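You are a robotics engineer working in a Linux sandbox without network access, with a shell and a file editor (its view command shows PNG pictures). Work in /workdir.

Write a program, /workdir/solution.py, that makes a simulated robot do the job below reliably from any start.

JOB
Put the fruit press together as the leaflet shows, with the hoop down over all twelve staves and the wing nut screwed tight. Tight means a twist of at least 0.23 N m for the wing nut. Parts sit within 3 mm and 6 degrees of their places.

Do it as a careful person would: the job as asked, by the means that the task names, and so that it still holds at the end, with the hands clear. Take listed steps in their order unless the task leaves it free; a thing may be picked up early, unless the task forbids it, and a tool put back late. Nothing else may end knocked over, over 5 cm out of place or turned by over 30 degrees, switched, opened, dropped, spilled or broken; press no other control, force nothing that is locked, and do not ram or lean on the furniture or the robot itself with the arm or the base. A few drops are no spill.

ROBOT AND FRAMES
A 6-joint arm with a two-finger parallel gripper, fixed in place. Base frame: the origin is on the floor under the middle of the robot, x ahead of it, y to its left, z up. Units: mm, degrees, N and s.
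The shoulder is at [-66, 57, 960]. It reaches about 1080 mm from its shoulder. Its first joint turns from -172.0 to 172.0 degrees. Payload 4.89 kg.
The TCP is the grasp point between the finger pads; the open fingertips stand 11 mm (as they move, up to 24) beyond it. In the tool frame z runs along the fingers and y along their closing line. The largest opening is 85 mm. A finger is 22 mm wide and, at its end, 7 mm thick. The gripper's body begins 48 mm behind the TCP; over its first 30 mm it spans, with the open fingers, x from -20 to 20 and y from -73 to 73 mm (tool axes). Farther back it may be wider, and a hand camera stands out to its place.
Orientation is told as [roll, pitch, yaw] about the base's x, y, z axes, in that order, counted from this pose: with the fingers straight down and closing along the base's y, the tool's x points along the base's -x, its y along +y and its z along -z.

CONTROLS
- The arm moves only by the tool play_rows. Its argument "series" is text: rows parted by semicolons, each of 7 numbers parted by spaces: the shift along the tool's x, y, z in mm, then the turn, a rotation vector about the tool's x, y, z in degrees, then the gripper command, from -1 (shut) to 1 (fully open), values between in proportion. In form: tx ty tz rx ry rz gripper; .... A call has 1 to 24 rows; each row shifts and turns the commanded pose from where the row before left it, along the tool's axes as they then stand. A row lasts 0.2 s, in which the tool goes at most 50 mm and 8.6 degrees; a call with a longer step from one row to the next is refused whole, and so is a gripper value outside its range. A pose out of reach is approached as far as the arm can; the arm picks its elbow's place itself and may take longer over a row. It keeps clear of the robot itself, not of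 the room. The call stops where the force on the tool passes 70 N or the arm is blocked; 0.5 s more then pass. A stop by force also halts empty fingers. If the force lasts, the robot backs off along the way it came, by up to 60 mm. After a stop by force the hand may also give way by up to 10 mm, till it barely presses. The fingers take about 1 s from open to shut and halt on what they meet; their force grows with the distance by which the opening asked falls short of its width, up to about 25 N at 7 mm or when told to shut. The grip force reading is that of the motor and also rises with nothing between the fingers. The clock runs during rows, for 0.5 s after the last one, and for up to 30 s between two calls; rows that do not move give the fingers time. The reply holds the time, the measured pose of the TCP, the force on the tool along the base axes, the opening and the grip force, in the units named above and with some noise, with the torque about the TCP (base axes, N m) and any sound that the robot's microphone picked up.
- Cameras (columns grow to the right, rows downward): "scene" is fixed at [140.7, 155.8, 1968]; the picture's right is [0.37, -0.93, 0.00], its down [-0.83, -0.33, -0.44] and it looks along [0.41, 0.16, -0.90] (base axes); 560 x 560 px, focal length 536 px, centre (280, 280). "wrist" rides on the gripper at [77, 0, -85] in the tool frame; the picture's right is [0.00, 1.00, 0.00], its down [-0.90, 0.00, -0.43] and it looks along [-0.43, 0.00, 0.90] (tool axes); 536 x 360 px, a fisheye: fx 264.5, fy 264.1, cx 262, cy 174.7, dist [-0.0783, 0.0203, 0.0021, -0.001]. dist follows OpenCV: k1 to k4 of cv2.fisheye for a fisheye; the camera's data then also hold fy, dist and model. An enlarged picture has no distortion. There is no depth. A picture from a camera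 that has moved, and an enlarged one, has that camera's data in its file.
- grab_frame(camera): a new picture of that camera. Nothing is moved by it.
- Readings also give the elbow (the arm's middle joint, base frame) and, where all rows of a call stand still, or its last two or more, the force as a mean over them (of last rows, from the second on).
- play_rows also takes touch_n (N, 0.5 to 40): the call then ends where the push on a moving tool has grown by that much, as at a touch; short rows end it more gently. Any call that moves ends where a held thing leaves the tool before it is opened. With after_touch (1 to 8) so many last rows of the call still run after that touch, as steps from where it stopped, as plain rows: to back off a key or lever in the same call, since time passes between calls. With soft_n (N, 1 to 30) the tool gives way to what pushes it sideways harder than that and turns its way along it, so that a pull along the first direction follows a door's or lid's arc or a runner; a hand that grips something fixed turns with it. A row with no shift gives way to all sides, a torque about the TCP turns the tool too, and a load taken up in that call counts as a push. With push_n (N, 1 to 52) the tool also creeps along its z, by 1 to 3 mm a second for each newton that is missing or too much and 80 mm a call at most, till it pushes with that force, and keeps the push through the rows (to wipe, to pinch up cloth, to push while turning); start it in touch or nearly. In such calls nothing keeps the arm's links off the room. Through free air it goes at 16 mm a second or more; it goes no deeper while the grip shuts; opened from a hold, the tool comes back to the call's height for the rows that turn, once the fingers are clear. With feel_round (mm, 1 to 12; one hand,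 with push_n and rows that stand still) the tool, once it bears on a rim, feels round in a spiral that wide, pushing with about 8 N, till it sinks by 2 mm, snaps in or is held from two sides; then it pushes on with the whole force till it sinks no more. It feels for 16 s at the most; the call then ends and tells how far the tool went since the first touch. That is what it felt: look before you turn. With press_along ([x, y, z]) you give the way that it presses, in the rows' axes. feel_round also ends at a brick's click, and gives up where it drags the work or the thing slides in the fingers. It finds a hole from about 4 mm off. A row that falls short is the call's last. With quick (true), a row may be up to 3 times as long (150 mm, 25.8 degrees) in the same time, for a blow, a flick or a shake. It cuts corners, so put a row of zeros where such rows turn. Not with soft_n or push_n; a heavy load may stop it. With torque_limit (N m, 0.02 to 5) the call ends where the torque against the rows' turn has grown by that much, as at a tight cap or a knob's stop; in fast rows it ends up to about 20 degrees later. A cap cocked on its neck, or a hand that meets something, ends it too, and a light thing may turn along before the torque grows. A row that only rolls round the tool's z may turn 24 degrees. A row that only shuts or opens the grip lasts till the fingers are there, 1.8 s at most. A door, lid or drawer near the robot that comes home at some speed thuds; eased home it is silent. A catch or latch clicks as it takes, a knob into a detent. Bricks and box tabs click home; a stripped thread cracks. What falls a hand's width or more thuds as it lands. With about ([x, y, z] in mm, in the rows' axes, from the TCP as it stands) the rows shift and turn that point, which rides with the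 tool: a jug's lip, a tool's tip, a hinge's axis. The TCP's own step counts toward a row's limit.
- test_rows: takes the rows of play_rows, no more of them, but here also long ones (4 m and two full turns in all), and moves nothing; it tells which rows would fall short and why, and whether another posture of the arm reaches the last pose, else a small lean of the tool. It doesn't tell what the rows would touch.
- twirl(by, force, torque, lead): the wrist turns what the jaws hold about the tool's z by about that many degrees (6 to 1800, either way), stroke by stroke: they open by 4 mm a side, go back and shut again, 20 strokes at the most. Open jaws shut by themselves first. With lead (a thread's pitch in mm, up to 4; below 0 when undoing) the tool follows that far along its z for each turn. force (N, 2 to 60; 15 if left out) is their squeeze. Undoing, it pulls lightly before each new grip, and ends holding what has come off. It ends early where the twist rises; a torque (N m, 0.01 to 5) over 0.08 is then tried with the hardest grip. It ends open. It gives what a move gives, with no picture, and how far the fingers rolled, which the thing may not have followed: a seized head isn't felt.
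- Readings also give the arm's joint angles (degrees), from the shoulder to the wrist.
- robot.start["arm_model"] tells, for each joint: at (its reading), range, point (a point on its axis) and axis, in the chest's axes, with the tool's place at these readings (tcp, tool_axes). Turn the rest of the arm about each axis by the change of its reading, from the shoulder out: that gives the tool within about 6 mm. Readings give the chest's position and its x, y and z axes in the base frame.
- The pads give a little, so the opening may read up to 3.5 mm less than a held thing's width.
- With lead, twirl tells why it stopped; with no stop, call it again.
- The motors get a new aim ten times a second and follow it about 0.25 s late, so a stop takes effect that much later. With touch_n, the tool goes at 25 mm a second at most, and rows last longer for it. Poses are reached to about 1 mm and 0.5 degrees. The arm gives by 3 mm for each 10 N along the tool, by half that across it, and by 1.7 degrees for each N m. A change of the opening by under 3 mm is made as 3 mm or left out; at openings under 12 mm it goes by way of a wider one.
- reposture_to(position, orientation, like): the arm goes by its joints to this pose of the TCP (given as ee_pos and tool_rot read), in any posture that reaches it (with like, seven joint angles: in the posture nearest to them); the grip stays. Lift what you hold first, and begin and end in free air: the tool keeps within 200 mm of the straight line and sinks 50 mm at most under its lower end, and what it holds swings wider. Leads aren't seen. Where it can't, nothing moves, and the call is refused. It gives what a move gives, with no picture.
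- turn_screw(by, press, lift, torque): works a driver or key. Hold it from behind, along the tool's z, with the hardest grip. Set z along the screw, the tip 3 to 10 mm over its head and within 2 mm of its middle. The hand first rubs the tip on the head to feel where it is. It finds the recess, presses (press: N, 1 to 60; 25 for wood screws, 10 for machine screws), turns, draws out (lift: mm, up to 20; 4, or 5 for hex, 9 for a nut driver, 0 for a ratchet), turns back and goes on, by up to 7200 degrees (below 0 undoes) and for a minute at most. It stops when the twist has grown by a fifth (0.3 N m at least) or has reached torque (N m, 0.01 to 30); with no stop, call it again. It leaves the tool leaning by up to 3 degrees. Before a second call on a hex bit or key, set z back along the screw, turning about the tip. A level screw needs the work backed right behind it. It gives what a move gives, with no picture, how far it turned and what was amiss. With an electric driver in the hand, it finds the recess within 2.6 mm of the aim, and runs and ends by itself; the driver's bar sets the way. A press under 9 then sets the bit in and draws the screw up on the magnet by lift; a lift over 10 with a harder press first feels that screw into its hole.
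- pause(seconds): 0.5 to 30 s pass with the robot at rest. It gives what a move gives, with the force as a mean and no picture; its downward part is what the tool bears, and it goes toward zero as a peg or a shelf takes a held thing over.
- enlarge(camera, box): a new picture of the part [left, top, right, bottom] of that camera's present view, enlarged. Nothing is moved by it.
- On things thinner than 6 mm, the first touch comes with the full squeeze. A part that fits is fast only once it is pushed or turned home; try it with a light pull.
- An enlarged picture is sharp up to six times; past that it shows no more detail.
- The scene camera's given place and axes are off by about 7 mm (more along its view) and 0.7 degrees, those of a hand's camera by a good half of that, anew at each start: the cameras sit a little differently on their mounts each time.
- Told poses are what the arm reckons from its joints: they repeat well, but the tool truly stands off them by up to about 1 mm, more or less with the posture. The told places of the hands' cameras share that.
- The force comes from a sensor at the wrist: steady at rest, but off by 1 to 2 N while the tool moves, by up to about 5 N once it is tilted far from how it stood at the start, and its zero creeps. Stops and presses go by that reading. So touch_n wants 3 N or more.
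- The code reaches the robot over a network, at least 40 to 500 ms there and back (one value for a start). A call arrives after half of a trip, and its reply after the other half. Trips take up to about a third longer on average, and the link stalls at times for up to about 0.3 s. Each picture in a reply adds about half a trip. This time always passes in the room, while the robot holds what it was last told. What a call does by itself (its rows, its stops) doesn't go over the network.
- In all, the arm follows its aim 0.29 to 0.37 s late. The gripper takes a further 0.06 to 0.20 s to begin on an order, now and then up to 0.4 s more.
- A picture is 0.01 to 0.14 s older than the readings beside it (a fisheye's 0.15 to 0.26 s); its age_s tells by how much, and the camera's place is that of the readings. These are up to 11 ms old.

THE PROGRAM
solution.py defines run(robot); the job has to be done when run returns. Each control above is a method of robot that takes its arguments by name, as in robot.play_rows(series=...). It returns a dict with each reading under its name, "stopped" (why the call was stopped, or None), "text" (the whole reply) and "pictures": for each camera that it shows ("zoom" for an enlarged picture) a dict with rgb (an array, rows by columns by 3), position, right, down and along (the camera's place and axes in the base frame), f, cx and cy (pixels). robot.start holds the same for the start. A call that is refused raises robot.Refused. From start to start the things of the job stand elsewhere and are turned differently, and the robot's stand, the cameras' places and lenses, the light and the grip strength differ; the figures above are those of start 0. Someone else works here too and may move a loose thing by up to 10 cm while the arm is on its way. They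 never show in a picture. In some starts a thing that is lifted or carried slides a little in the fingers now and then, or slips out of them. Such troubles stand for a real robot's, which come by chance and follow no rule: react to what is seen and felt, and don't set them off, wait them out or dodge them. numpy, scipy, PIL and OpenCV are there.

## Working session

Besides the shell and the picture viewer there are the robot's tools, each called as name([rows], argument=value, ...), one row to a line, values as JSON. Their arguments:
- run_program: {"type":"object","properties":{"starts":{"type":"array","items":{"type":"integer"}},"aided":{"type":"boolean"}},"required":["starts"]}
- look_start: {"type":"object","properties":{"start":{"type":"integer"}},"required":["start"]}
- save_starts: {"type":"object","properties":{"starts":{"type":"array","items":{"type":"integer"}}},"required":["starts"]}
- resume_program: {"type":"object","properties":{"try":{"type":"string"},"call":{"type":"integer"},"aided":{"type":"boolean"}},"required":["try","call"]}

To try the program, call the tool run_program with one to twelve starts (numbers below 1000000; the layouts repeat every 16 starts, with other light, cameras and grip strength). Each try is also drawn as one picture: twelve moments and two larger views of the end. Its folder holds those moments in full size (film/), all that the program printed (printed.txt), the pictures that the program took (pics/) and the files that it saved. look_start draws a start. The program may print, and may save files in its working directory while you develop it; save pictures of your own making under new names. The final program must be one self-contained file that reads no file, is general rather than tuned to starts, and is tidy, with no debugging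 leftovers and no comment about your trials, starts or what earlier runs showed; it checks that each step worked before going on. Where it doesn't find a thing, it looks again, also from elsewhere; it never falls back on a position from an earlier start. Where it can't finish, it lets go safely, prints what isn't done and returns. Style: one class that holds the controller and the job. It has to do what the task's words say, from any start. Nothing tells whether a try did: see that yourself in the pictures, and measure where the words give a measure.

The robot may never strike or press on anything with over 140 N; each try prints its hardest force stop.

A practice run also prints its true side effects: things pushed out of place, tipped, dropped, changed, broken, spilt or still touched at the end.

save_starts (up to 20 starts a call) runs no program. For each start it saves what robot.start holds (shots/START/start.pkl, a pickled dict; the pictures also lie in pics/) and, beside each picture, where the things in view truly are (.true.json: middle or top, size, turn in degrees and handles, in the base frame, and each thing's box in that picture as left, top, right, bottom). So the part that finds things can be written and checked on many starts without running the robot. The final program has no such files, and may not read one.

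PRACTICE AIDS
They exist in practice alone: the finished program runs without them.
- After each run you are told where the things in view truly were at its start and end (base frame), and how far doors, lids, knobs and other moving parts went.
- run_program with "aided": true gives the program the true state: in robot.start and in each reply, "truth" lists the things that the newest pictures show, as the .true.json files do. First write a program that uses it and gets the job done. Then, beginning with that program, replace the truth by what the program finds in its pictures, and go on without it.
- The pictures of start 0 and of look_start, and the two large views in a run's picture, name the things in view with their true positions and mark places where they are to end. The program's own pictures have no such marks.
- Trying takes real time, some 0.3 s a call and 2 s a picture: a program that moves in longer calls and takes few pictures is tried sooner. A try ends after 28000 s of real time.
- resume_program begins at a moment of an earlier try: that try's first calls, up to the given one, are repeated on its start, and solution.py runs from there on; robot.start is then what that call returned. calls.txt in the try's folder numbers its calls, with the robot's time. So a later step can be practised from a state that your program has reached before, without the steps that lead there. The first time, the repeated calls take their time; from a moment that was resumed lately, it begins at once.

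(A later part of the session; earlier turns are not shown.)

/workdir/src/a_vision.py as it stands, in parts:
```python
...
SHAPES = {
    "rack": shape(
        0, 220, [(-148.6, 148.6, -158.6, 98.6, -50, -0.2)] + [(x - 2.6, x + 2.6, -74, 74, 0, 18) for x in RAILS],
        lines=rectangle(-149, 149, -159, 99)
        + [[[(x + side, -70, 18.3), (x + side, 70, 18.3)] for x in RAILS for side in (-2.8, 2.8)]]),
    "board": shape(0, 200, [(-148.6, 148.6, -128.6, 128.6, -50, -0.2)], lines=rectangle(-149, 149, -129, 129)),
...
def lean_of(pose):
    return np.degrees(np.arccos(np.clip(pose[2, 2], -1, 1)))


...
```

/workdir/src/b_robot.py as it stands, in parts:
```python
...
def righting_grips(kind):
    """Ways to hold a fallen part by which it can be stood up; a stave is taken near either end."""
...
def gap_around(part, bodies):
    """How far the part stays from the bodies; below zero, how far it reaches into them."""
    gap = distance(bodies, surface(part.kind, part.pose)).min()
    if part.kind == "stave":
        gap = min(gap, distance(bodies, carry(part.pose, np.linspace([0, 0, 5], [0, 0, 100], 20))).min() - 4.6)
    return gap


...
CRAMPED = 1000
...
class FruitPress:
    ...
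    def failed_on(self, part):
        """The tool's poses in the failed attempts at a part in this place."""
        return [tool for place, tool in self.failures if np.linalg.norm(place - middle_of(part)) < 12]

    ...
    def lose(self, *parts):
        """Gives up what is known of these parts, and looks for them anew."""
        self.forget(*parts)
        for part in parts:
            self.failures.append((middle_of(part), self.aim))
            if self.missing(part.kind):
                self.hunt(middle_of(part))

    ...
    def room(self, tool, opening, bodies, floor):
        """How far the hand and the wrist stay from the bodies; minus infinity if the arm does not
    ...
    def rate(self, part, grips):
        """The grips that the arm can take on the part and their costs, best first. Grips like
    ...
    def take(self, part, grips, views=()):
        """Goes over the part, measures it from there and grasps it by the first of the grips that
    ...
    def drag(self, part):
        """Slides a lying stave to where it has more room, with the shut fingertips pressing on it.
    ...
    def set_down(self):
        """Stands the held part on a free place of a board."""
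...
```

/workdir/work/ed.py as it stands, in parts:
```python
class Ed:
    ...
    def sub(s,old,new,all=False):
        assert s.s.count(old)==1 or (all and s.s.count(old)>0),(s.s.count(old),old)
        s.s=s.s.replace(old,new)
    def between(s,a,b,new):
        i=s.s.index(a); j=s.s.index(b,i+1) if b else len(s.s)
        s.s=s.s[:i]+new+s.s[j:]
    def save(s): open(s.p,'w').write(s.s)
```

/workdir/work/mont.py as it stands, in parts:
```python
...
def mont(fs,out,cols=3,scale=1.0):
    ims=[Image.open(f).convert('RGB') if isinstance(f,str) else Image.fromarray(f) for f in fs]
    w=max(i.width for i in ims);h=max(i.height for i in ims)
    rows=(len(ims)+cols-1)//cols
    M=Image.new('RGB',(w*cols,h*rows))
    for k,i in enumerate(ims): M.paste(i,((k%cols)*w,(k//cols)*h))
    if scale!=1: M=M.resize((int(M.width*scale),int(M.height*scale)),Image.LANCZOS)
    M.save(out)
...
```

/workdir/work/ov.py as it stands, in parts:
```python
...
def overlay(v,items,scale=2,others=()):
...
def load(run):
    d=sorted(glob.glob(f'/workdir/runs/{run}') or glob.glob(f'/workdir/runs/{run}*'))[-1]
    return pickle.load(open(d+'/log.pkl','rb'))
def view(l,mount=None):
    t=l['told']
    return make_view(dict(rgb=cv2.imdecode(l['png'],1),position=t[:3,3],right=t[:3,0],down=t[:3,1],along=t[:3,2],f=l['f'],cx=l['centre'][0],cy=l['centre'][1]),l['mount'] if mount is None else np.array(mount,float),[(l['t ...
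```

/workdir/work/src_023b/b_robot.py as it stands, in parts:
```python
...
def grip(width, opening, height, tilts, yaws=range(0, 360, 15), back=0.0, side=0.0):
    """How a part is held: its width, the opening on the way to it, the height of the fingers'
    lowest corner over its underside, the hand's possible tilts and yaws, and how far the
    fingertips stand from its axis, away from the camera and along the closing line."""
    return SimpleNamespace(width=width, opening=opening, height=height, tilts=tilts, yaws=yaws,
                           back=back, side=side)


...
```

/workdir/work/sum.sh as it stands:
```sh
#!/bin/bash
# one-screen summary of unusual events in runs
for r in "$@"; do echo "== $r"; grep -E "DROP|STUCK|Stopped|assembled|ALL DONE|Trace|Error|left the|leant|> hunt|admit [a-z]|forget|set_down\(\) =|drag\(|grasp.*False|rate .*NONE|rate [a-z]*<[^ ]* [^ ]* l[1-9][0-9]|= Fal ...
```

run_program(starts=[401,402,403,406,408,413], aided=true)

```text
start 401: the program ran to its end; ended at 920 s after 440 calls; force stops 0; side effects: none; picture: runs/029_start401/film.png
truly, at the start (base frame, mm): fruit press pan middle [570.0, 238.0, 1008.0], turned -93.0 degrees; beech stave middle [515.0, 612.0, 962.0], turned -90.0 degrees; beech stave middle [515.0, 555.0, 962.0], turned -90.0 degrees; beech stave middle [515.0, 498.0, 962.0], turned -90.0 degrees; beech stave middle [575.0, 612.0, 962.0], turned -90.0 degrees; beech stave middle [575.0, 555.0, 962.0], turned -90.0 degrees; beech stave middle [575.0, 498.0, 962.0], turned -90.0 degrees; beech stave middle [635.0, 612.0, 962.0], turned -90.0 degrees; beech stave middle [635.0, 555.0, 962.0], turned -90.0 degrees; beech stave middle [635.0, 498.0, 962.0], turned -90.0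 degrees; beech stave middle [695.0, 612.0, 962.0], turned -90.0 degrees; beech stave middle [695.0, 555.0, 962.0], turned -90.0 degrees; beech stave middle [695.0, 498.0, 962.0], turned -90.0 degrees; strainer disc middle [517.0, 43.0, 919.0], turned -90.0 degrees; pressing ram middle [526.0, -102.0, 955.0], turned 77.0 degrees; basket hoop middle [673.0, -71.0, 924.0], turned -90.0 degrees
truly, at the end (base frame, mm): fruit press pan middle [570.0, 238.0, 1008.0], turned -93.0 degrees; beech stave middle [615.0, 289.0, 994.0], turned 147.0 degrees; beech stave middle [633.0, 203.0, 994.0], turned -123.0 degrees; beech stave middle [577.0, 175.0, 994.0], turned 177.0 degrees; beech stave middle [553.0, 293.0, 994.0], turned -153.0 degrees; beech stave middle [643.0, 234.0, 994.0], turned -93.0 degrees; beech stave middle [609.0, 182.0, 994.0], turned -153.0 degrees; beech stave middle [520.0, 241.0, 994.0], turned -93.0 degrees; beech stave middle [584.0, 300.0, 994.0], turned 177.0 degrees; beech stave middle [636.0, 265.0, 994.0], turned 117.0 degrees; beech stave middle [547.0, 186.0, 994.0], turned 147.0 degrees; beech stave middle [525.0, 210.0, 994.0], turned 117.0 degrees; beech stave middle [529.0, 271.0, 994.0], turned -123.0 degrees; pressing ram middle [581.0, 237.0, 990.0], turned 103.0 degrees; basket hoop middle [673.0, -71.0, 924.0], turned -90.0 degrees; round pressing block middle [715.0, 67.0, 919.0], turned -90.0 degrees
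ALL DONE
END real 1075.8974103927612 sim 919.8 calls 440 pics 105 min j1 -34.6

start 402: the program ran to its end; ended at 3138 s after 1353 calls; force stops 0; side effects: press stave on the floor; picture: runs/029_start402/film.png
truly, at the start (base frame, mm): fruit press pan middle [505.0, 350.0, 1008.0], turned -90.0 degrees; beech stave middle [415.0, 712.0, 962.0], turned -90.0 degrees; beech stave middle [415.0, 655.0, 962.0], turned -90.0 degrees; beech stave middle [415.0, 598.0, 962.0], turned -90.0 degrees; beech stave middle [475.0, 712.0, 962.0], turned -90.0 degrees; beech stave middle [475.0, 655.0, 962.0], turned -90.0 degrees; beech stave middle [475.0, 598.0, 962.0], turned -90.0 degrees; beech stave middle [535.0, 712.0, 962.0], turned -90.0 degrees; beech stave middle [535.0, 655.0, 962.0], turned -90.0 degrees; beech stave middle [535.0, 598.0, 962.0], turned -90.0 degrees; beech stave middle [595.0, 712.0, 962.0], turned -90.0 degrees; beech stave middle [595.0, 655.0, 962.0], turned -90.0 degrees; beech stave middle [595.0, 598.0, 962.0], turned -90.0 degrees; strainer disc middle [390.0, 145.0, 919.0], turned 28.0 degrees; pressing ram middle [375.0, -8.0, 955.0], turned 76.0 degrees; basket hoop middle [573.0, 29.0, 924.0], turned -90.0 degrees
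truly, at the end (base frame, mm): fruit press pan middle [505.0, 350.0, 1008.0], turned -90.0 degrees; beech stave middle [570.0, 381.0, 994.0], turned -60.0 degrees; beech stave middle [139.0, 315.0, 5.0], turned 78.0 degrees; beech stave middle [516.0, 288.0, 994.0], turned 180.0 degrees; beech stave middle [485.0, 404.0, 994.0], turned -150.0 degrees; beech stave middle [578.0, 350.0, 994.0], turned -90.0 degrees; beech stave middle [547.0, 296.0, 994.0], turned -150.0 degrees; beech stave middle [454.0, 350.0, 994.0], turned 90.0 degrees; beech stave middle [516.0, 412.0, 994.0], turned -180.0 degrees; beech stave middle [570.0, 319.0, 994.0], turned -120.0 degrees; beech stave middle [462.0, 319.0, 994.0], turned 120.0 degrees; beech stave middle [463.0, 381.0, 994.0], turned -120.0 degrees; beech stave middle [547.0, 404.0, 994.0], turned -31.0 degrees; pressing ram middle [516.0, 350.0, 990.0], turned 103.0 degrees; basket hoop middle [573.0, 29.0, 924.0], turned -90.0 degrees; round pressing block middle [694.0, 64.0, 909.0], turned -178.0 degrees
STUCK no stave was found
END real 3410.4533042907715 sim 3138.3 calls 1353 pics 360 min j1 -49.5

start 403: the program ran to its end; ended at 1238 s after 604 calls; force stops 0; side effects: none; picture: runs/029_start403/film.png
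truly, at the start (base frame, mm): fruit press pan middle [455.0, 350.0, 1008.0], turned -90.0 degrees; beech stave middle [365.0, 712.0, 962.0], turned -90.0 degrees; beech stave middle [365.0, 655.0, 962.0], turned -90.0 degrees; beech stave middle [365.0, 598.0, 962.0], turned -90.0 degrees; beech stave middle [425.0, 712.0, 962.0], turned -90.0 degrees; beech stave middle [425.0, 655.0, 962.0], turned -90.0 degrees; beech stave middle [425.0, 598.0, 962.0], turned -90.0 degrees; beech stave middle [485.0, 712.0, 962.0], turned -90.0 degrees; beech stave middle [485.0, 655.0, 962.0], turned -90.0 degrees; beech stave middle [485.0, 598.0, 962.0], turned -90.0 degrees; beech stave middle [545.0, 712.0, 962.0], turned -90.0 degrees; beech stave middle [545.0, 655.0, 962.0], turned -90.0 degrees; beech stave middle [545.0, 598.0, 962.0], turned -90.0 degrees; strainer disc middle [343.0, 162.0, 919.0], turned -157.0 degrees; pressing ram middle [338.0, -25.0, 955.0], turned -19.0 degrees; basket hoop middle [523.0, 29.0, 924.0], turned -90.0 degrees
truly, at the end (base frame, mm): fruit press pan middle [455.0, 350.0, 1008.0], turned -90.0 degrees; beech stave middle [466.0, 412.0, 994.0], turned 180.0 degrees; beech stave middle [520.0, 319.0, 994.0], turned 60.0 degrees; beech stave middle [466.0, 288.0, 994.0], turned -180.0 degrees; beech stave middle [412.0, 381.0, 994.0], turned -120.0 degrees; beech stave middle [520.0, 381.0, 994.0], turned 120.0 degrees; beech stave middle [497.0, 296.0, 994.0], turned -150.0 degrees; beech stave middle [412.0, 319.0, 994.0], turned -60.0 degrees; beech stave middle [435.0, 404.0, 994.0], turned -150.0 degrees; beech stave middle [528.0, 350.0, 994.0], turned -90.0 degrees; beech stave middle [435.0, 296.0, 994.0], turned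 150.0 degrees; beech stave middle [404.0, 350.0, 994.0], turned -90.0 degrees; beech stave middle [497.0, 404.0, 994.0], turned 150.0 degrees; pressing ram middle [466.0, 349.0, 990.0], turned 66.0 degrees; basket hoop middle [523.0, 29.0, 924.0], turned -90.0 degrees; round pressing block middle [546.0, 156.0, 919.0], turned 95.0 degrees
ALL DONE
END real 1444.15061044693 sim 1237.5 calls 604 pics 145 min j1 -29.8

start 406: the program ran to its end; ended at 1064 s after 516 calls; force stops 0; side effects: none; picture: runs/029_start406/film.png
truly, at the start (base frame, mm): fruit press pan middle [572.0, 354.0, 1008.0], turned -176.0 degrees; beech stave middle [465.0, 712.0, 962.0], turned -90.0 degrees; beech stave middle [465.0, 655.0, 962.0], turned -90.0 degrees; beech stave middle [465.0, 598.0, 962.0], turned -90.0 degrees; beech stave middle [525.0, 712.0, 962.0], turned -90.0 degrees; beech stave middle [525.0, 655.0, 962.0], turned -90.0 degrees; beech stave middle [525.0, 598.0, 962.0], turned -90.0 degrees; beech stave middle [585.0, 712.0, 962.0], turned -90.0 degrees; beech stave middle [585.0, 655.0, 962.0], turned -90.0 degrees; beech stave middle [585.0, 598.0, 962.0], turned -90.0 degrees; beech stave middle [645.0, 712.0, 962.0], turned -90.0 degrees; beech stave middle [645.0, 655.0, 962.0], turned -90.0 degrees; beech stave middle [645.0, 598.0, 962.0], turned -90.0 degrees; strainer disc middle [434.0, 128.0, 919.0], turned -88.0 degrees; pressing ram middle [421.0, -26.0, 955.0], turned 11.0 degrees; basket hoop middle [623.0, 29.0, 924.0], turned -90.0 degrees
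truly, at the end (base frame, mm): fruit press pan middle [572.0, 354.0, 1008.0], turned -176.0 degrees; beech stave middle [629.0, 315.0, 994.0], turned -117.0 degrees; beech stave middle [545.0, 287.0, 994.0], turned 154.0 degrees; beech stave middle [511.0, 339.0, 994.0], turned -87.0 degrees; beech stave middle [600.0, 398.0, 994.0], turned 154.0 degrees; beech stave middle [607.0, 291.0, 994.0], turned -146.0 degrees; beech stave middle [521.0, 309.0, 994.0], turned 123.0 degrees; beech stave middle [539.0, 394.0, 994.0], turned -147.0 degrees; beech stave middle [625.0, 377.0, 994.0], turned 124.0 degrees; beech stave middle [577.0, 281.0, 994.0], turned -176.0 degrees; beech stave middle [517.0, 371.0, 994.0], turned -115.0 degrees; beech stave middle [569.0, 405.0, 994.0], turned 4.0 degrees; beech stave middle [635.0, 346.0, 994.0], turned -86.0 degrees; pressing ram middle [574.0, 344.0, 990.0], turned 30.0 degrees; basket hoop middle [623.0, 29.0, 924.0], turned -90.0 degrees; round pressing block middle [665.0, 167.0, 919.0], turned -90.0 degrees
ALL DONE
END real 1250.055613040924 sim 1063.8 calls 516 pics 122 min j1 -40.8

start 408: the program ran to its end; ended at 1997 s after 817 calls; force stops 0; side effects: none; picture: runs/029_start408/film.png
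truly, at the start (base frame, mm): fruit press pan middle [549.0, 296.0, 1008.0], turned -94.0 degrees; beech stave middle [465.0, 662.0, 962.0], turned -90.0 degrees; beech stave middle [465.0, 605.0, 962.0], turned -90.0 degrees; beech stave middle [465.0, 548.0, 962.0], turned -90.0 degrees; beech stave middle [525.0, 662.0, 962.0], turned -90.0 degrees; beech stave middle [525.0, 605.0, 962.0], turned -90.0 degrees; beech stave middle [525.0, 548.0, 962.0], turned -90.0 degrees; beech stave middle [585.0, 662.0, 962.0], turned -90.0 degrees; beech stave middle [585.0, 605.0, 962.0], turned -90.0 degrees; beech stave middle [585.0, 548.0, 962.0], turned -90.0 degrees; beech stave middle [645.0, 662.0, 962.0], turned -90.0 degrees; beech stave middle [645.0, 605.0, 962.0], turned -90.0 degrees; beech stave middle [645.0, 548.0, 962.0], turned -90.0 degrees; strainer disc middle [467.0, 93.0, 919.0], turned -90.0 degrees; pressing ram middle [437.0, -73.0, 955.0], turned 137.0 degrees; basket hoop middle [623.0, -21.0, 924.0], turned -90.0 degrees
truly, at the end (base frame, mm): fruit press pan middle [549.0, 296.0, 1008.0], turned -94.0 degrees; beech stave middle [595.0, 347.0, 994.0], turned 146.0 degrees; beech stave middle [611.0, 261.0, 994.0], turned -124.0 degrees; beech stave middle [555.0, 234.0, 994.0], turned 176.0 degrees; beech stave middle [509.0, 330.0, 994.0], turned -124.0 degrees; beech stave middle [616.0, 323.0, 994.0], turned 115.0 degrees; beech stave middle [587.0, 240.0, 994.0], turned -154.0 degrees; beech stave middle [504.0, 268.0, 994.0], turned 116.0 degrees; beech stave middle [564.0, 358.0, 994.0], turned 176.0 degrees; beech stave middle [622.0, 291.0, 994.0], turned -94.0 degrees; beech stave middle [655.0, 444.0, 915.0], turned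 129.0 degrees; beech stave middle [498.0, 300.0, 994.0], turned -94.0 degrees; beech stave middle [533.0, 351.0, 994.0], turned -154.0 degrees; pressing ram middle [559.0, 295.0, 990.0], turned 170.0 degrees; basket hoop middle [623.0, -21.0, 924.0], turned -90.0 degrees; round pressing block middle [665.0, 117.0, 919.0], turned -90.0 degrees
STUCK no stave was found
END real 2148.1501433849335 sim 1996.8 calls 817 pics 222 min j1 -54.1

start 413: the program ran to its end; ended at 2089 s after 946 calls; force stops 0; side effects: none; picture: runs/029_start413/film.png
truly, at the start (base frame, mm): fruit press pan middle [374.0, 210.0, 1008.0], turned -86.0 degrees; beech stave middle [315.0, 562.0, 962.0], turned -90.0 degrees; beech stave middle [315.0, 505.0, 962.0], turned -90.0 degrees; beech stave middle [315.0, 448.0, 962.0], turned -90.0 degrees; beech stave middle [375.0, 562.0, 962.0], turned -90.0 degrees; beech stave middle [375.0, 505.0, 962.0], turned -90.0 degrees; beech stave middle [375.0, 448.0, 962.0], turned -90.0 degrees; beech stave middle [435.0, 562.0, 962.0], turned -90.0 degrees; beech stave middle [435.0, 505.0, 962.0], turned -90.0 degrees; beech stave middle [435.0, 448.0, 962.0], turned -90.0 degrees; beech stave middle [495.0, 562.0, 962.0], turned -90.0 degrees; beech stave middle [495.0, 505.0, 962.0], turned -90.0 degrees; beech stave middle [495.0, 448.0, 962.0], turned -90.0 degrees; strainer disc middle [297.0, 11.0, 919.0], turned 19.0 degrees; pressing ram middle [290.0, -142.0, 955.0], turned -134.0 degrees; basket hoop middle [473.0, -121.0, 924.0], turned -90.0 degrees
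truly, at the end (base frame, mm): fruit press pan middle [374.0, 211.0, 1008.0], turned -86.0 degrees; beech stave middle [333.0, 176.0, 994.0], turned 124.0 degrees; beech stave middle [440.0, 185.0, 994.0], turned -115.0 degrees; beech stave middle [389.0, 150.0, 994.0], turned -176.0 degrees; beech stave middle [350.0, 263.0, 994.0], turned -146.0 degrees; beech stave middle [436.0, 246.0, 994.0], turned 125.0 degrees; beech stave middle [420.0, 160.0, 994.0], turned -145.0 degrees; beech stave middle [329.0, 238.0, 994.0], turned -116.0 degrees; beech stave middle [380.0, 273.0, 994.0], turned -176.0 degrees; beech stave middle [447.0, 216.0, 994.0], turned -86.0 degrees; beech stave middle [323.0, 207.0, 994.0], turned -86.0 degrees; beech stave middle [358.0, 156.0, 994.0], turned 154.0 degrees; beech stave middle [412.0, 267.0, 994.0], turned 155.0 degrees; pressing ram middle [385.0, 211.0, 990.0], turned -17.0 degrees; basket hoop middle [473.0, -121.0, 924.0], turned -90.0 degrees; round pressing block middle [515.0, 17.0, 919.0], turned -90.0 degrees
ALL DONE
END real 2295.2773554325104 sim 2089.1 calls 946 pics 236 min j1 -41.5
```

```bash
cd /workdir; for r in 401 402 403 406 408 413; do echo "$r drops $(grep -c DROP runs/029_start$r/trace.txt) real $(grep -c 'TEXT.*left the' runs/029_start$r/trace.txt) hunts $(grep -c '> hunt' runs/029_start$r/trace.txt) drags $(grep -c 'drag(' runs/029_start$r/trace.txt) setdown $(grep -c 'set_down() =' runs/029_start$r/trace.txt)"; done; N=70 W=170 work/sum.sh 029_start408
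```

```text
401 drops 1 real 0 hunts 1 drags 0 setdown 1
402 drops 5 real 2 hunts 47 drags 3 setdown 5
403 drops 3 real 0 hunts 3 drags 0 setdown 3
406 drops 3 real 0 hunts 3 drags 0 setdown 2
408 drops 2 real 0 hunts 30 drags 4 setdown 1
413 drops 4 real 0 hunts 29 drags 6 setdown 2
== 029_start408
#292 DROP stave 9 4 17 <539.6,596.1,1255.2 y83.9 l24.9> thud
#303 locate(stave 9) = None
#303 t690 real815 > hunt([ 539.6  596.1 1255.2])
admit stave<424.4,658.9,931.6 y-2.5 l89.8>s0.58 | of ['stave', 'stray', 0.42] [0.58, 0.4, 0.38, 0.35, 0.35]
#315 rate stave<424.4,658.9,931.6 y-2.5 l89.8>s0.58 n24 cost 30 w26 o40 <432.7,656.6,953.8 y-0.3 l30.7> room 9.9 0.5s
#330 set_down() = None
#429 DROP stave 12 15 26 <583.0,378.8,1263.2 y8.9 l16.0> thud
#440 locate(stave 12) = None
#440 t1022 real1167 > hunt([ 583.   378.8 1263.2])
admit stave<614.8,411.9,906.8 y176.2 l82.1>s0.58 | of ['stave', 'stray', 0.42] [0.58, 0.53, 0.31, 0.3, 0.29]
#452 rate stave<614.8,411.9,906.8 y176.2 l82.1>s0.58 n8 cost 1121 w26 o40 <644.7,430.1,933.6 y38.2 l24.5> room -21.3 0.2s
#452 drag(stave<614.8,411.9,906.8 y176.2 l82.1>s0.58) = False
#458 grasp(stave<614.5,411.5,906.5 y174.5 l81.5>s0.58,ns) = False w39.9
forget stave<614.5,411.5,906.5 y174.5 l81.5>s0.58
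#458 t1064 real1213 > hunt([655.8 443.  914.3])
admit stave<615.2,411.2,905.9 y-8.2 l81.5>s0.60 | of ['stave', 'stray', 0.42] [0.6, 0.38, 0.34, 0.33, 0.32]
#471 rate stave<615.2,411.2,905.9 y-8.2 l81.5>s0.60 n8 cost 1179 w26 o40 <621.1,411.8,928.9 y38.7 l39.3> room -23.3 0.2s
forget stave<615.2,411.2,905.9 y-8.2 l81.5>s0.60
#471 t1085 real1242 > hunt([656.3 442.9 913.7])
admit stave<614.3,411.8,907.1 y175.9 l81.8>s0.58 | of ['stave', 'stray', 0.42] [0.58, 0.38, 0.35, 0.35, 0.34]
#484 rate stave<614.3,411.8,907.1 y175.9 l81.8>s0.58 n8 cost 1185 w26 o40 <620.6,412.1,930.1 y38.7 l39.3> room -25.4 0.2s
#484 drag(stave<614.3,411.8,907.1 y175.9 l81.8>s0.58) = False
forget stave<614.3,411.8,907.1 y175.9 l81.8>s0.58
#484 t1120 real1278 > hunt([655.6 443.3 914.6])
admit stave<615.8,411.4,904.5 y-38.7 l81.3>s0.57 | of ['stave', 'stray', 0.42] [0.57, 0.48, 0.41, 0.29, 0.26]
#497 rate stave<615.8,411.4,904.5 y-38.7 l81.3>s0.57 n8 cost 1137 w26 o40 <620.3,413.7,927.8 y37.6 l38.8> room -9.4 0.2s
forget stave<615.8,411.4,904.5 y-38.7 l81.3>s0.57
#497 t1154 real1315 > hunt([657.1 442.8 912.4])
admit stave<615.3,411.6,905.5 y-10.7 l81.2>s0.59 | of ['stave', 'stray', 0.42] [0.59, 0.44, 0.37, 0.35, 0.34]
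#510 rate stave<615.3,411.6,905.5 y-10.7 l81.2>s0.59 n8 cost 1171 w26 o40 <621.1,412.2,928.7 y38.5 l39.5> room -20.9 0.2s
#510 drag(stave<615.3,411.6,905.5 y-10.7 l81.2>s0.59) = False
forget stave<615.3,411.6,905.5 y-10.7 l81.2>s0.59
#510 t1188 real1353 > hunt([656.5 443.  913.6])
admit stave<614.5,411.8,906.9 y176.4 l81.7>s0.55 | of ['stave', 'stray', 0.42] [0.55, 0.42, 0.34, 0.34, 0.34]
#523 rate stave<614.5,411.8,906.9 y176.4 l81.7>s0.55 n8 cost 1186 w26 o40 <620.8,412.1,929.8 y38.7 l39.4> room -25.8 0.2s
forget stave<614.5,411.8,906.9 y176.4 l81.7>s0.55
#523 t1224 real1390 > hunt([655.8 443.4 914.4])
admit stave<615.3,411.5,905.8 y172.9 l81.7>s0.59 | of ['stave', 'stray', 0.42] [0.75, 0.59, 0.45, 0.44, 0.39]
#536 rate stave<615.3,411.5,905.8 y172.9 l81.7>s0.59 n8 cost 1181 w26 o40 <621.4,412.1,928.8 y38.7 l39.2> room -24.0 0.2s
#536 drag(stave<615.3,411.5,905.8 y172.9 l81.7>s0.59) = False
forget stave<615.3,411.5,905.8 y172.9 l81.7>s0.59
#536 t1257 real1427 > hunt([656.6 443.1 913.4])
#549 t1292 real1461 > hunt([ 583.   378.8 1263.2])
#562 t1328 real1496 > hunt([ 539.6  596.1 1255.2])
#574 t1357 real1527 > hunt([560.4 494.3 898.7])
#587 t1392 real1562 > hunt([560.4  94.3 898.7])
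#600 t1429 real1599 > hunt([560.4 294.3 898.7])
#612 t1461 real1627 > hunt([560.4 694.3 898.7])
#625 t1492 real1657 > hunt([ 560.4 -105.7  898.7])
#638 t1528 real1689 > hunt([ 583.   378.8 1263.2])
#651 t1562 real1718 > hunt([ 539.6  596.1 1255.2])
#663 t1589 real1748 > hunt([670.4 494.4 898.7])
#676 t1622 real1780 > hunt([670.4  94.4 898.7])
#689 t1656 real1814 > hunt([670.4 294.4 898.7])
#701 t1688 real1845 > hunt([670.4 694.4 898.7])
#713 t1714 real1875 > hunt([ 670.4 -105.6  898.7])
#726 t1748 real1912 > hunt([ 583.   378.8 1263.2])
#739 t1782 real1945 > hunt([ 539.6  596.1 1255.2])
#752 t1813 real1977 > hunt([490.3 494.7 898.9])
#765 t1847 real2008 > hunt([490.3  94.7 898.9])
#778 t1882 real2043 > hunt([490.3 294.7 898.9])
#791 t1919 real2077 > hunt([490.3 694.7 898.9])
#803 t1948 real2107 > hunt([ 490.3 -105.3  898.9])
STUCK no stave was found
END real 2148.1501433849335 sim 1996.8 calls 817 pics 222 min j1 -54.1
```

```bash
cd /workdir; N=200 W=140 work/sum.sh 029_start413 | grep -vE "^forget|^admit" | cut -c1-125 | head -75; cat work/sv.py; grep -m3 "remeasure" <(sed -n '/#452 rate/,$p' runs/029_start408/trace.txt)
```

```text
== 029_start413
#164 DROP stave 4 5 13 <455.6,357.6,1241.7 y91.4 l23.6> thud
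#178 locate(stave 4) = None
#178 t356 real487 > hunt([ 455.6  357.6 1241.7])
#247 DROP stave 6 1 21 <315.2,557.2,1204.9 y89.9 l25.0> thud
#261 locate(stave 6) = None
#261 t511 real643 > hunt([ 315.2  557.2 1204.9])
#273 rate stave<316.1,556.0,921.4 y-90.2 l89.8>s0.57 n40 cost 55 w10 o24 <316.4,464.1,952.2 y89.8 l14.9> room 1.1 0.4s
#281 grasp(stave<315.8,555.6,922.1 y-90.2 l89.7>s0.57,ns) = False w23.8
#281 t558 real690 > hunt([315.7 503.1 921.8])
#294 rate stave<317.0,450.8,920.8 y89.7 l89.2>s0.63 n40 cost 108 w10 o24 <315.2,458.6,951.6 y89.7 l30.9> room 0.5 0.5s
#294 drag(stave<317.0,450.8,920.8 y89.7 l89.2>s0.63) = False
#302 grasp(stave<316.7,450.8,921.3 y89.9 l89.5>s0.63,ns) = False w23.8
#302 t609 real740 > hunt([316.8 503.3 921.8])
#316 rate stave<316.4,450.5,920.9 y89.9 l89.6>s0.53 n40 cost 159 w10 o24 <315.7,550.3,950.7 y89.9 l44.6> room 0.7 0.5s
#324 grasp(stave<316.2,450.7,921.5 y89.6 l89.7>s0.53,ns) = False w23.8
#324 t661 real789 > hunt([316.6 503.2 921.7])
#424 DROP stave 9 8 16 <428.2,337.3,1276.8 y77.1 l24.6> thud
#438 locate(stave 9) = None
#438 t889 real1031 > hunt([ 428.2  337.3 1276.8])
#485 DROP stave 10 18 19 <323.4,202.2,1246.6 y94.4 l24.9> thud
#489 rate stave<315.7,450.5,920.9 y89.7 l89.3>s0.54 n40 cost 206 w10 o24 <317.7,546.9,952.7 y89.7 l29.5> room 1.3 0.5s
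#489 drag(stave<315.7,450.5,920.9 y89.7 l89.3>s0.54) = False
#497 grasp(stave<315.7,450.9,921.6 y89.8 l89.5>s0.54,ns) = False w24.4
#497 t1012 real1155 > hunt([315.9 503.4 922.1])
#510 rate stave<315.9,450.8,920.7 y89.9 l89.3>s0.52 n40 cost 258 w10 o24 <316.3,455.4,949.9 y89.9 l45.7> room 1.0 0.4s
#518 grasp(stave<315.3,450.7,921.3 y89.7 l89.5>s0.52,ns) = False w23.8
#518 t1062 real1207 > hunt([315.6 503.2 921.7])
#531 rate stave<318.6,450.7,921.3 y89.9 l89.4>s0.61 n32 cost 326 w10 o17 <312.2,463.5,952.3 y89.9 l19.4> room -0.7 0.5s
#531 drag(stave<318.6,450.7,921.3 y89.9 l89.4>s0.61) = False
#546 set_down() = None
#611 t1280 real1460 > hunt([ 428.2  337.3 1276.8])
#623 t1297 real1484 > hunt([ 315.2  557.2 1204.9])
#636 t1328 real1517 > hunt([ 455.6  357.6 1241.7])
#649 t1360 real1550 > hunt([386.2 412.1 899.1])
#662 t1392 real1584 > hunt([386.2  12.1 899.1])
#675 t1423 real1617 > hunt([386.2 212.1 899.1])
#687 t1453 real1645 > hunt([386.2 612.1 899.1])
#700 t1480 real1673 > hunt([ 386.2 -187.9  899.1])
#713 t1511 real1703 > hunt([ 428.2  337.3 1276.8])
#725 rate stave<316.6,544.8,923.6 y-90.2 l89.7>s0.43 n36 cost 300 w10 o24 <323.5,478.0,953.6 y89.8 l19.9> room 2.9 0.5s
#731 drag(stave<316.6,544.8,923.6 y-90.2 l89.7>s0.43) = True
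#731 t1574 real1761 > hunt([316.4 492.3 923.8])
#744 t1593 real1788 > hunt([ 428.2  337.3 1276.8])
#757 t1624 real1819 > hunt([ 315.2  557.2 1204.9])
#770 t1654 real1853 > hunt([ 455.6  357.6 1241.7])
#783 rate stave<461.4,320.1,904.5 y-64.9 l90.0>s0.51 n36 cost 1077 w26 o40 <466.6,313.2,926.7 y114.8 l30.4> room -5.0 0.5s
#790 drag(stave<461.4,320.1,904.5 y-64.9 l90.0>s0.51) = True
#790 t1724 real1924 > hunt([483.4 272.5 904.5])
#803 t1744 real1948 > hunt([ 428.2  337.3 1276.8])
#816 rate stave<507.8,223.7,902.0 y121.5 l89.8>s0.44 n40 cost 1080 w26 o40 <467.9,311.4,924.6 y114.1 l29.8> room -5.8 0.5s
#822 grasp(stave<507.0,224.8,903.8 y116.3 l89.9>s0.44,ns) = False w40.3
#822 t1794 real1991 > hunt([485.5 272.7 903.8])
#836 t1816 real2013 > hunt([ 428.2  337.3 1276.8])
#849 t1843 real2042 > hunt([ 315.2  557.2 1204.9])
#861 t1869 real2072 > hunt([ 455.6  357.6 1241.7])
#874 t1900 real2103 > hunt([386.  411.7 898.6])
#887 rate stave<463.7,320.5,903.8 y-121.2 l86.7>s0.47 n40 cost 1130 w26 o40 <499.9,237.7,931.1 y114.3 l11.9> room -6.3 0.7s
#894 drag(stave<463.7,320.5,903.8 y-121.2 l86.7>s0.47) = True
#894 t1972 real2176 > hunt([485.2 272.7 906.8])
#907 rate stave<516.6,228.1,902.1 y-89.2 l88.9>s0.56 n40 cost 130 w26 o33 <476.8,319.0,925.8 y114.3 l43.9> room -0.4 0.6s
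#921 set_down() = None
ALL DONE
END real 2295.2773554325104 sim 2089.1 calls 946 pics 236 min j1 -41.5
"""sv.py RUN COLS SCALE idx... : pictures of a run with what the program believed next"""
from ov import *
L=load(sys.argv[1]); S=leaflet(); ims=[]
for a in sys.argv[4:]:
    i=int(a.rstrip('r')); l=L[i]; v=view(l); n=L[min(i+1,len(L)-1)]; items=[]
    if not a.endswith('r'):
        items=list(n['loose'])
        if n['pan'] is not None: items+=[('pan',n['pan'])]
        if l['held'] and n['held']: items+=[(n['held'][0],l['tool']@n['held'][1])]
    im=overlay(v,items,float(sys.argv[3])); cv2.putText(im,f"{i} #{l['call']}",(5,18),0,.6,(0,0,255),2); ims.append(im)
mont(ims,'/workdir/work/v.png',int(sys.argv[2]))
      remeasure stave <614.8,411.9,906.8 y176.2 l82.1> -> <614.5,411.5,906.5 y174.5 l81.5> = True near 0.81 view109
```

```bash
cd /workdir/work; cat > sv2.py <<'EOF'
"""sv2.py COLS SIZE run:call|run:vN ... : pictures (first one at or after a call) with what the program believed next"""
from ov import *
ims=[]; cache={}
for a in sys.argv[3:]:
    run,c=a.split(':'); L=cache.setdefault(run,None) or load(run); cache[run]=L
    raw=c.endswith('r'); c=c.rstrip('r')
    i=int(c[1:]) if c[0]=='v' else next(k for k,l in enumerate(L) if l['call']>=int(c))
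    l=L[i]; v=view(l); n=L[min(i+1,len(L)-1)]
    items=[] if raw else [(k,p) for k,p in n['loose'] if lean_of(p)>2]
    if l['held'] and n['held'] and not raw: items+=[(n['held'][0],l['tool']@n['held'][1])]
    im=cv2.resize(overlay(v,items,1.5),(int(sys.argv[2]),)*2,interpolation=cv2.INTER_AREA); cv2.putText(im,f"{run[-3:]} v{i} #{l['call']}",(5,18),0,.6,(0,0,255),2); ims.append(im)
mont(ims,'/workdir/work/v.png',int(sys.argv[1]))
EOF
python sv2.py 3 520 029_start408:v108 029_start408:v109 029_start413:273 029_start413:276 029_start413:783 029_start413:819; sed -n '/#273 rate/,/#281 t558/p' ../runs/029_start413/trace.txt | cut -c1-260
```

```text
      #273 rate stave<316.1,556.0,921.4 y-90.2 l89.8>s0.57 n40 cost 55 w10 o24 <316.4,464.1,952.2 y89.8 l14.9> room 1.1 0.4s
      remeasure stave <316.1,556.0,921.4 y-90.2 l89.8> -> <315.8,555.6,922.1 y-90.2 l89.7> = True near 0.77 view66
      #281 grasp(stave<315.8,555.6,922.1 y-90.2 l89.7>s0.57,ns) = False w23.8
        forget stave<315.8,555.6,922.1 y-90.2 l89.7>s0.57
      #281 t558 real690 > hunt([315.7 503.1 921.8])
```

View /workdir/work/v.png

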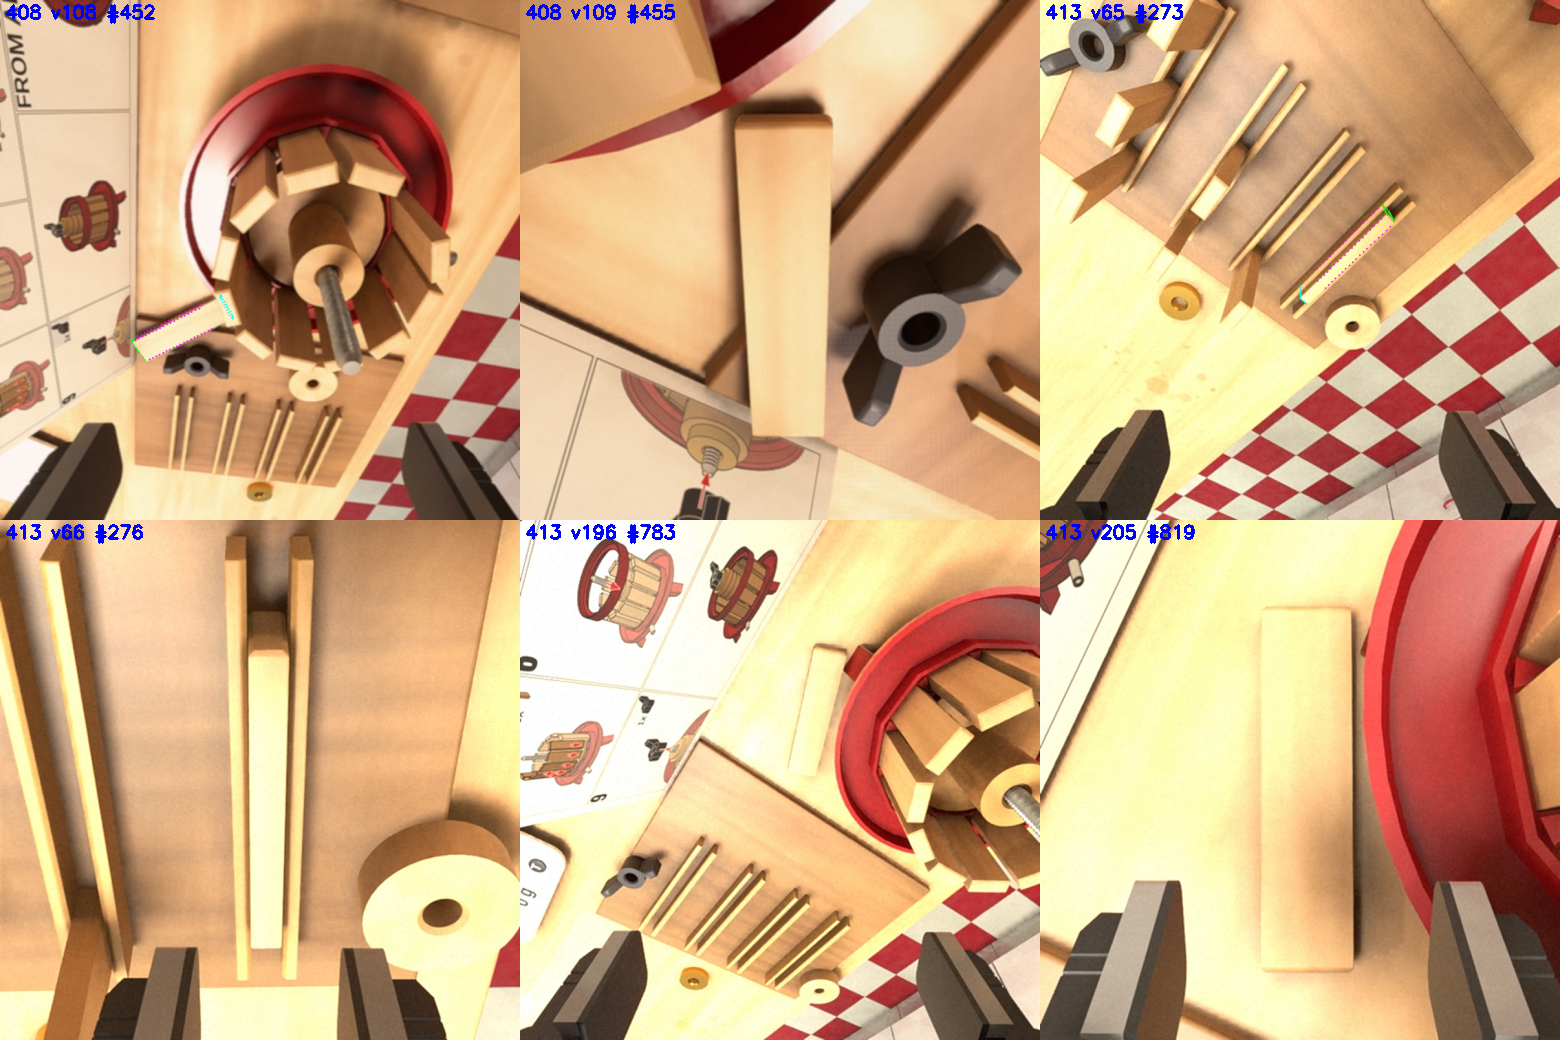

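```bash
cd /workdir; N=300 W=160 work/sum.sh 029_start402 | grep -vE "^forget" | cut -c1-135 | awk '/> hunt/{h++; if(h>2) next} !/> hunt/{h=0} {print}' | sed 's/ | of .*//' | head -70; grep -n "TRUTH" runs/029_start402/trace.txt | grep -oE "^[0-9]+|\[[0-9.-]+, [0-9.-]+, [0-9]{1,2}\.[0-9]*\]" | grep -B1 "\[" | head -4
```

```text
== 029_start402
TEXT ['stopped in row 4: the held thing left the tool; the commanded pose is now the measured one']
#193 play_rows stopped=stopped in row 4: the held thing left the tool; the commanded pose is now the measured one {}
#204 locate(stave 3) = None
#204 t448 real598 > hunt([ 414.2  650.3 1191.9])
#273 DROP stave 5 10 30 <482.3,608.3,1243.8 y39.1 l12.4> thud
#284 locate(stave 5) = None
#284 t614 real766 > hunt([ 482.3  608.3 1243.8])
admit stave<439.8,586.5,913.5 y-86.8 l89.8>s0.50
#296 rate stave<439.8,586.5,913.5 y-86.8 l89.8>s0.50 n24 cost 5 w26 o40 <440.7,519.7,935.3 y94.5 l18.5> room 26.3 0.4s
#311 set_down() = None
#346 DROP stave 6 4 24 <590.0,575.4,1240.9 y77.6 l20.9> thud
#357 locate(stave 6) = None
#357 t775 real927 > hunt([ 590.   575.4 1240.9])
admit stave<592.9,586.1,920.7 y-84.1 l90.0>s0.57
#369 rate stave<592.9,586.1,920.7 y-84.1 l90.0>s0.57 n26 cost 43 w10 o24 <599.3,519.5,951.2 y95.9 l15.0> room 5.6 0.4s
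#383 set_down() = None
#477 DROP stave 9 7 15 <534.3,491.3,1275.9 y74.1 l24.5> thud
#488 locate(stave 9) = None
#488 t1060 real1227 > hunt([ 534.3  491.3 1275.9])
admit stave<511.5,532.5,912.8 y101.4 l89.6>s0.65
#500 rate stave<511.5,532.5,912.8 y101.4 l89.6>s0.65 n28 cost 1068 w26 o40 <498.1,627.9,935.7 y96.8 l30.0> room -2.5 0.5s
#500 drag(stave<511.5,532.5,912.8 y101.4 l89.6>s0.65) = False
#506 grasp(stave<511.7,531.6,912.9 y102.7 l89.5>s0.65,ns) = False w40.3
#506 t1099 real1265 > hunt([505.5 583.7 913.4])
admit stave<511.5,532.7,913.0 y97.5 l89.9>s0.57
#520 rate stave<511.5,532.7,913.0 y97.5 l89.9>s0.57 n28 cost 1120 w26 o40 <508.7,540.9,935.2 y-83.6 l30.4> room -1.9 0.5s
#535 set_down() = None
#571 DROP stave 10 10 18 <509.9,448.3,1272.3 y90.1 l24.1> thud
#582 locate(stave 10) = None
#582 t1266 real1435 > hunt([ 509.9  448.3 1272.3])
admit stave<504.9,471.6,912.4 y75.2 l89.7>s0.54
#594 rate stave<504.9,471.6,912.4 y75.2 l89.7>s0.54 n28 cost 9 w26 o40 <509.6,538.1,934.8 y-93.6 l14.8> room 26.8 0.5s
#609 set_down() = None
TEXT ['heard: thud', 'stopped in row 8: the held thing left the tool; the commanded pose is now the measured one']
#623 play_rows stopped=stopped in row 8: the held thing left the tool; the commanded pose is now the measured one {'heard': 'thud'}
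#634 locate(stave 10) = None
#634 t1378 real1541 > hunt([ 453.7  199.4 1241.9])
admit stave<456.4,167.3,908.2 y3.0 l0.0>s0.56
#729 DROP stave 11 19 27 <489.2,393.8,1247.2 y-32.2 l16.9> thud
#740 locate(stave 11) = None
#740 t1618 real1785 > hunt([ 489.2  393.8 1247.2])
admit stave<525.3,524.4,920.2 y107.2 l89.0>s0.48
#752 rate stave<525.3,524.4,920.2 y107.2 l89.0>s0.48 NONE
#759 drag(stave<525.3,524.4,920.2 y107.2 l89.0>s0.48) = True
#759 t1668 real1838 > hunt([510.7 574.9 921.1])
admit stave<519.2,510.6,912.8 y-70.5 l89.7>s0.62
#772 rate stave<519.2,510.6,912.8 y-70.5 l89.7>s0.62 n28 cost 78 w26 o33 <506.2,576.1,936.2 y-79.5 l14.8> room -0.3 0.4s
#779 grasp(stave<520.3,510.5,913.4 y-65.5 l89.7>s0.62,ns) = False w32.7
#779 t1718 real1889 > hunt([510.3 562.1 913.7])
admit stave<519.5,510.6,912.8 y104.4 l89.7>s0.60
#792 rate stave<519.5,510.6,912.8 y104.4 l89.7>s0.60 n32 cost 129 w26 o33 <504.0,580.3,936.4 y-79.2 l30.1> room -0.1 0.5s
#799 drag(stave<519.5,510.6,912.8 y104.4 l89.7>s0.60) = True
#799 t1773 real1945 > hunt([509.7 562.1 913.1])
admit stave<519.8,478.0,911.1 y174.9 l88.8>s0.58
#812 rate stave<519.8,478.0,911.1 y174.9 l88.8>s0.58 n36 cost 8 w26 o40 <506.7,543.0,934.5 y-78.8 l13.8> room 21.6 0.4s
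#828 set_down() = None
#894 t2002 real2192 > hunt([ 489.2  393.8 1247.2])
#906 t2021 real2214 > hunt([ 453.7  199.4 1241.9])
STUCK no stave was found
END real 3410.4533042907715 sim 3138.3 calls 1353 pics 360 min j1 -49.5
135
[139.0, 315.0, 5.0]
182
[139.0, 315.0, 5.0]
```

```bash
cd /workdir/work; cat > e53.py <<'EOF'
from ed import Ed
e=Ed()
e.sub('((9, 14), (8, 7))','((9, 14), (7, 7))')
e.sub('''                options.append((cost + 50 * alike + 15 * (grip.opening - grip.width < 10), grip))''',
'''                cost += 20 * max(0, 1.5 - self.room(goal, grip.width, bodies, floor)) if part.stray else 0
                options.append((cost + 50 * alike + 15 * (grip.opening - grip.width < 10), grip))''')
e.between('''    def stand_up(self, part):''','''    def set_down(''','''    def make_room(self, part):
        """Takes away the standing part that is nearest to a fallen one, or else drags that one off,
        if it is a stave. Tells whether there was a way to."""
        def gap(other):
            return gap_around(part, [(other.pose, SHAPES[other.kind].solids)])

        near = [other for other in self.loose if not other.stray and gap(other) < 30]
        if not near:
            return part.kind == "stave" and self.drag(part)
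        other = min(near, key=gap)
        step = next(step for step in self.steps if step.kind == other.kind)
        if self.take(other, [grip for _, grip in self.rate(other, step.grips)]):
            self.set_down()
        return True

    def stand_up(self, part):
        """Stands a fallen part up. Where it lies cramped, that is tried by turns with making room."""
        options = self.rate(part, righting_grips(part.kind))
        cramped = not options or options[0][0] > CRAMPED
        if cramped != len(self.failed_on(part)) % 2 and self.make_room(part):
            self.lose(part)
        elif self.take(part, [grip for cost, grip in options if cost < CRAMPED + 200]):
            self.set_down()

''')
e.save()
EOF
python e53.py; cd ..; echo "SEED=2
MAIN = lambda d: inject(d, {'strainer': 0.35, 'ram': 0.5, 'hoop': 0.5, 'block': 0.4, 'washer': 0.7, 'nut': 0.8}, 20)" > work/main_b.py; python work/build.py dev work/inject.py work/main_b.py; sed -n '/def review/,/def lose/p' src/b_robot.py | head -3
```

```text
    def review(self, part):
        """Looks at a part and at its neighbours, and searches for those that have moved. Returns
        the view if the part is where it was."""
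```

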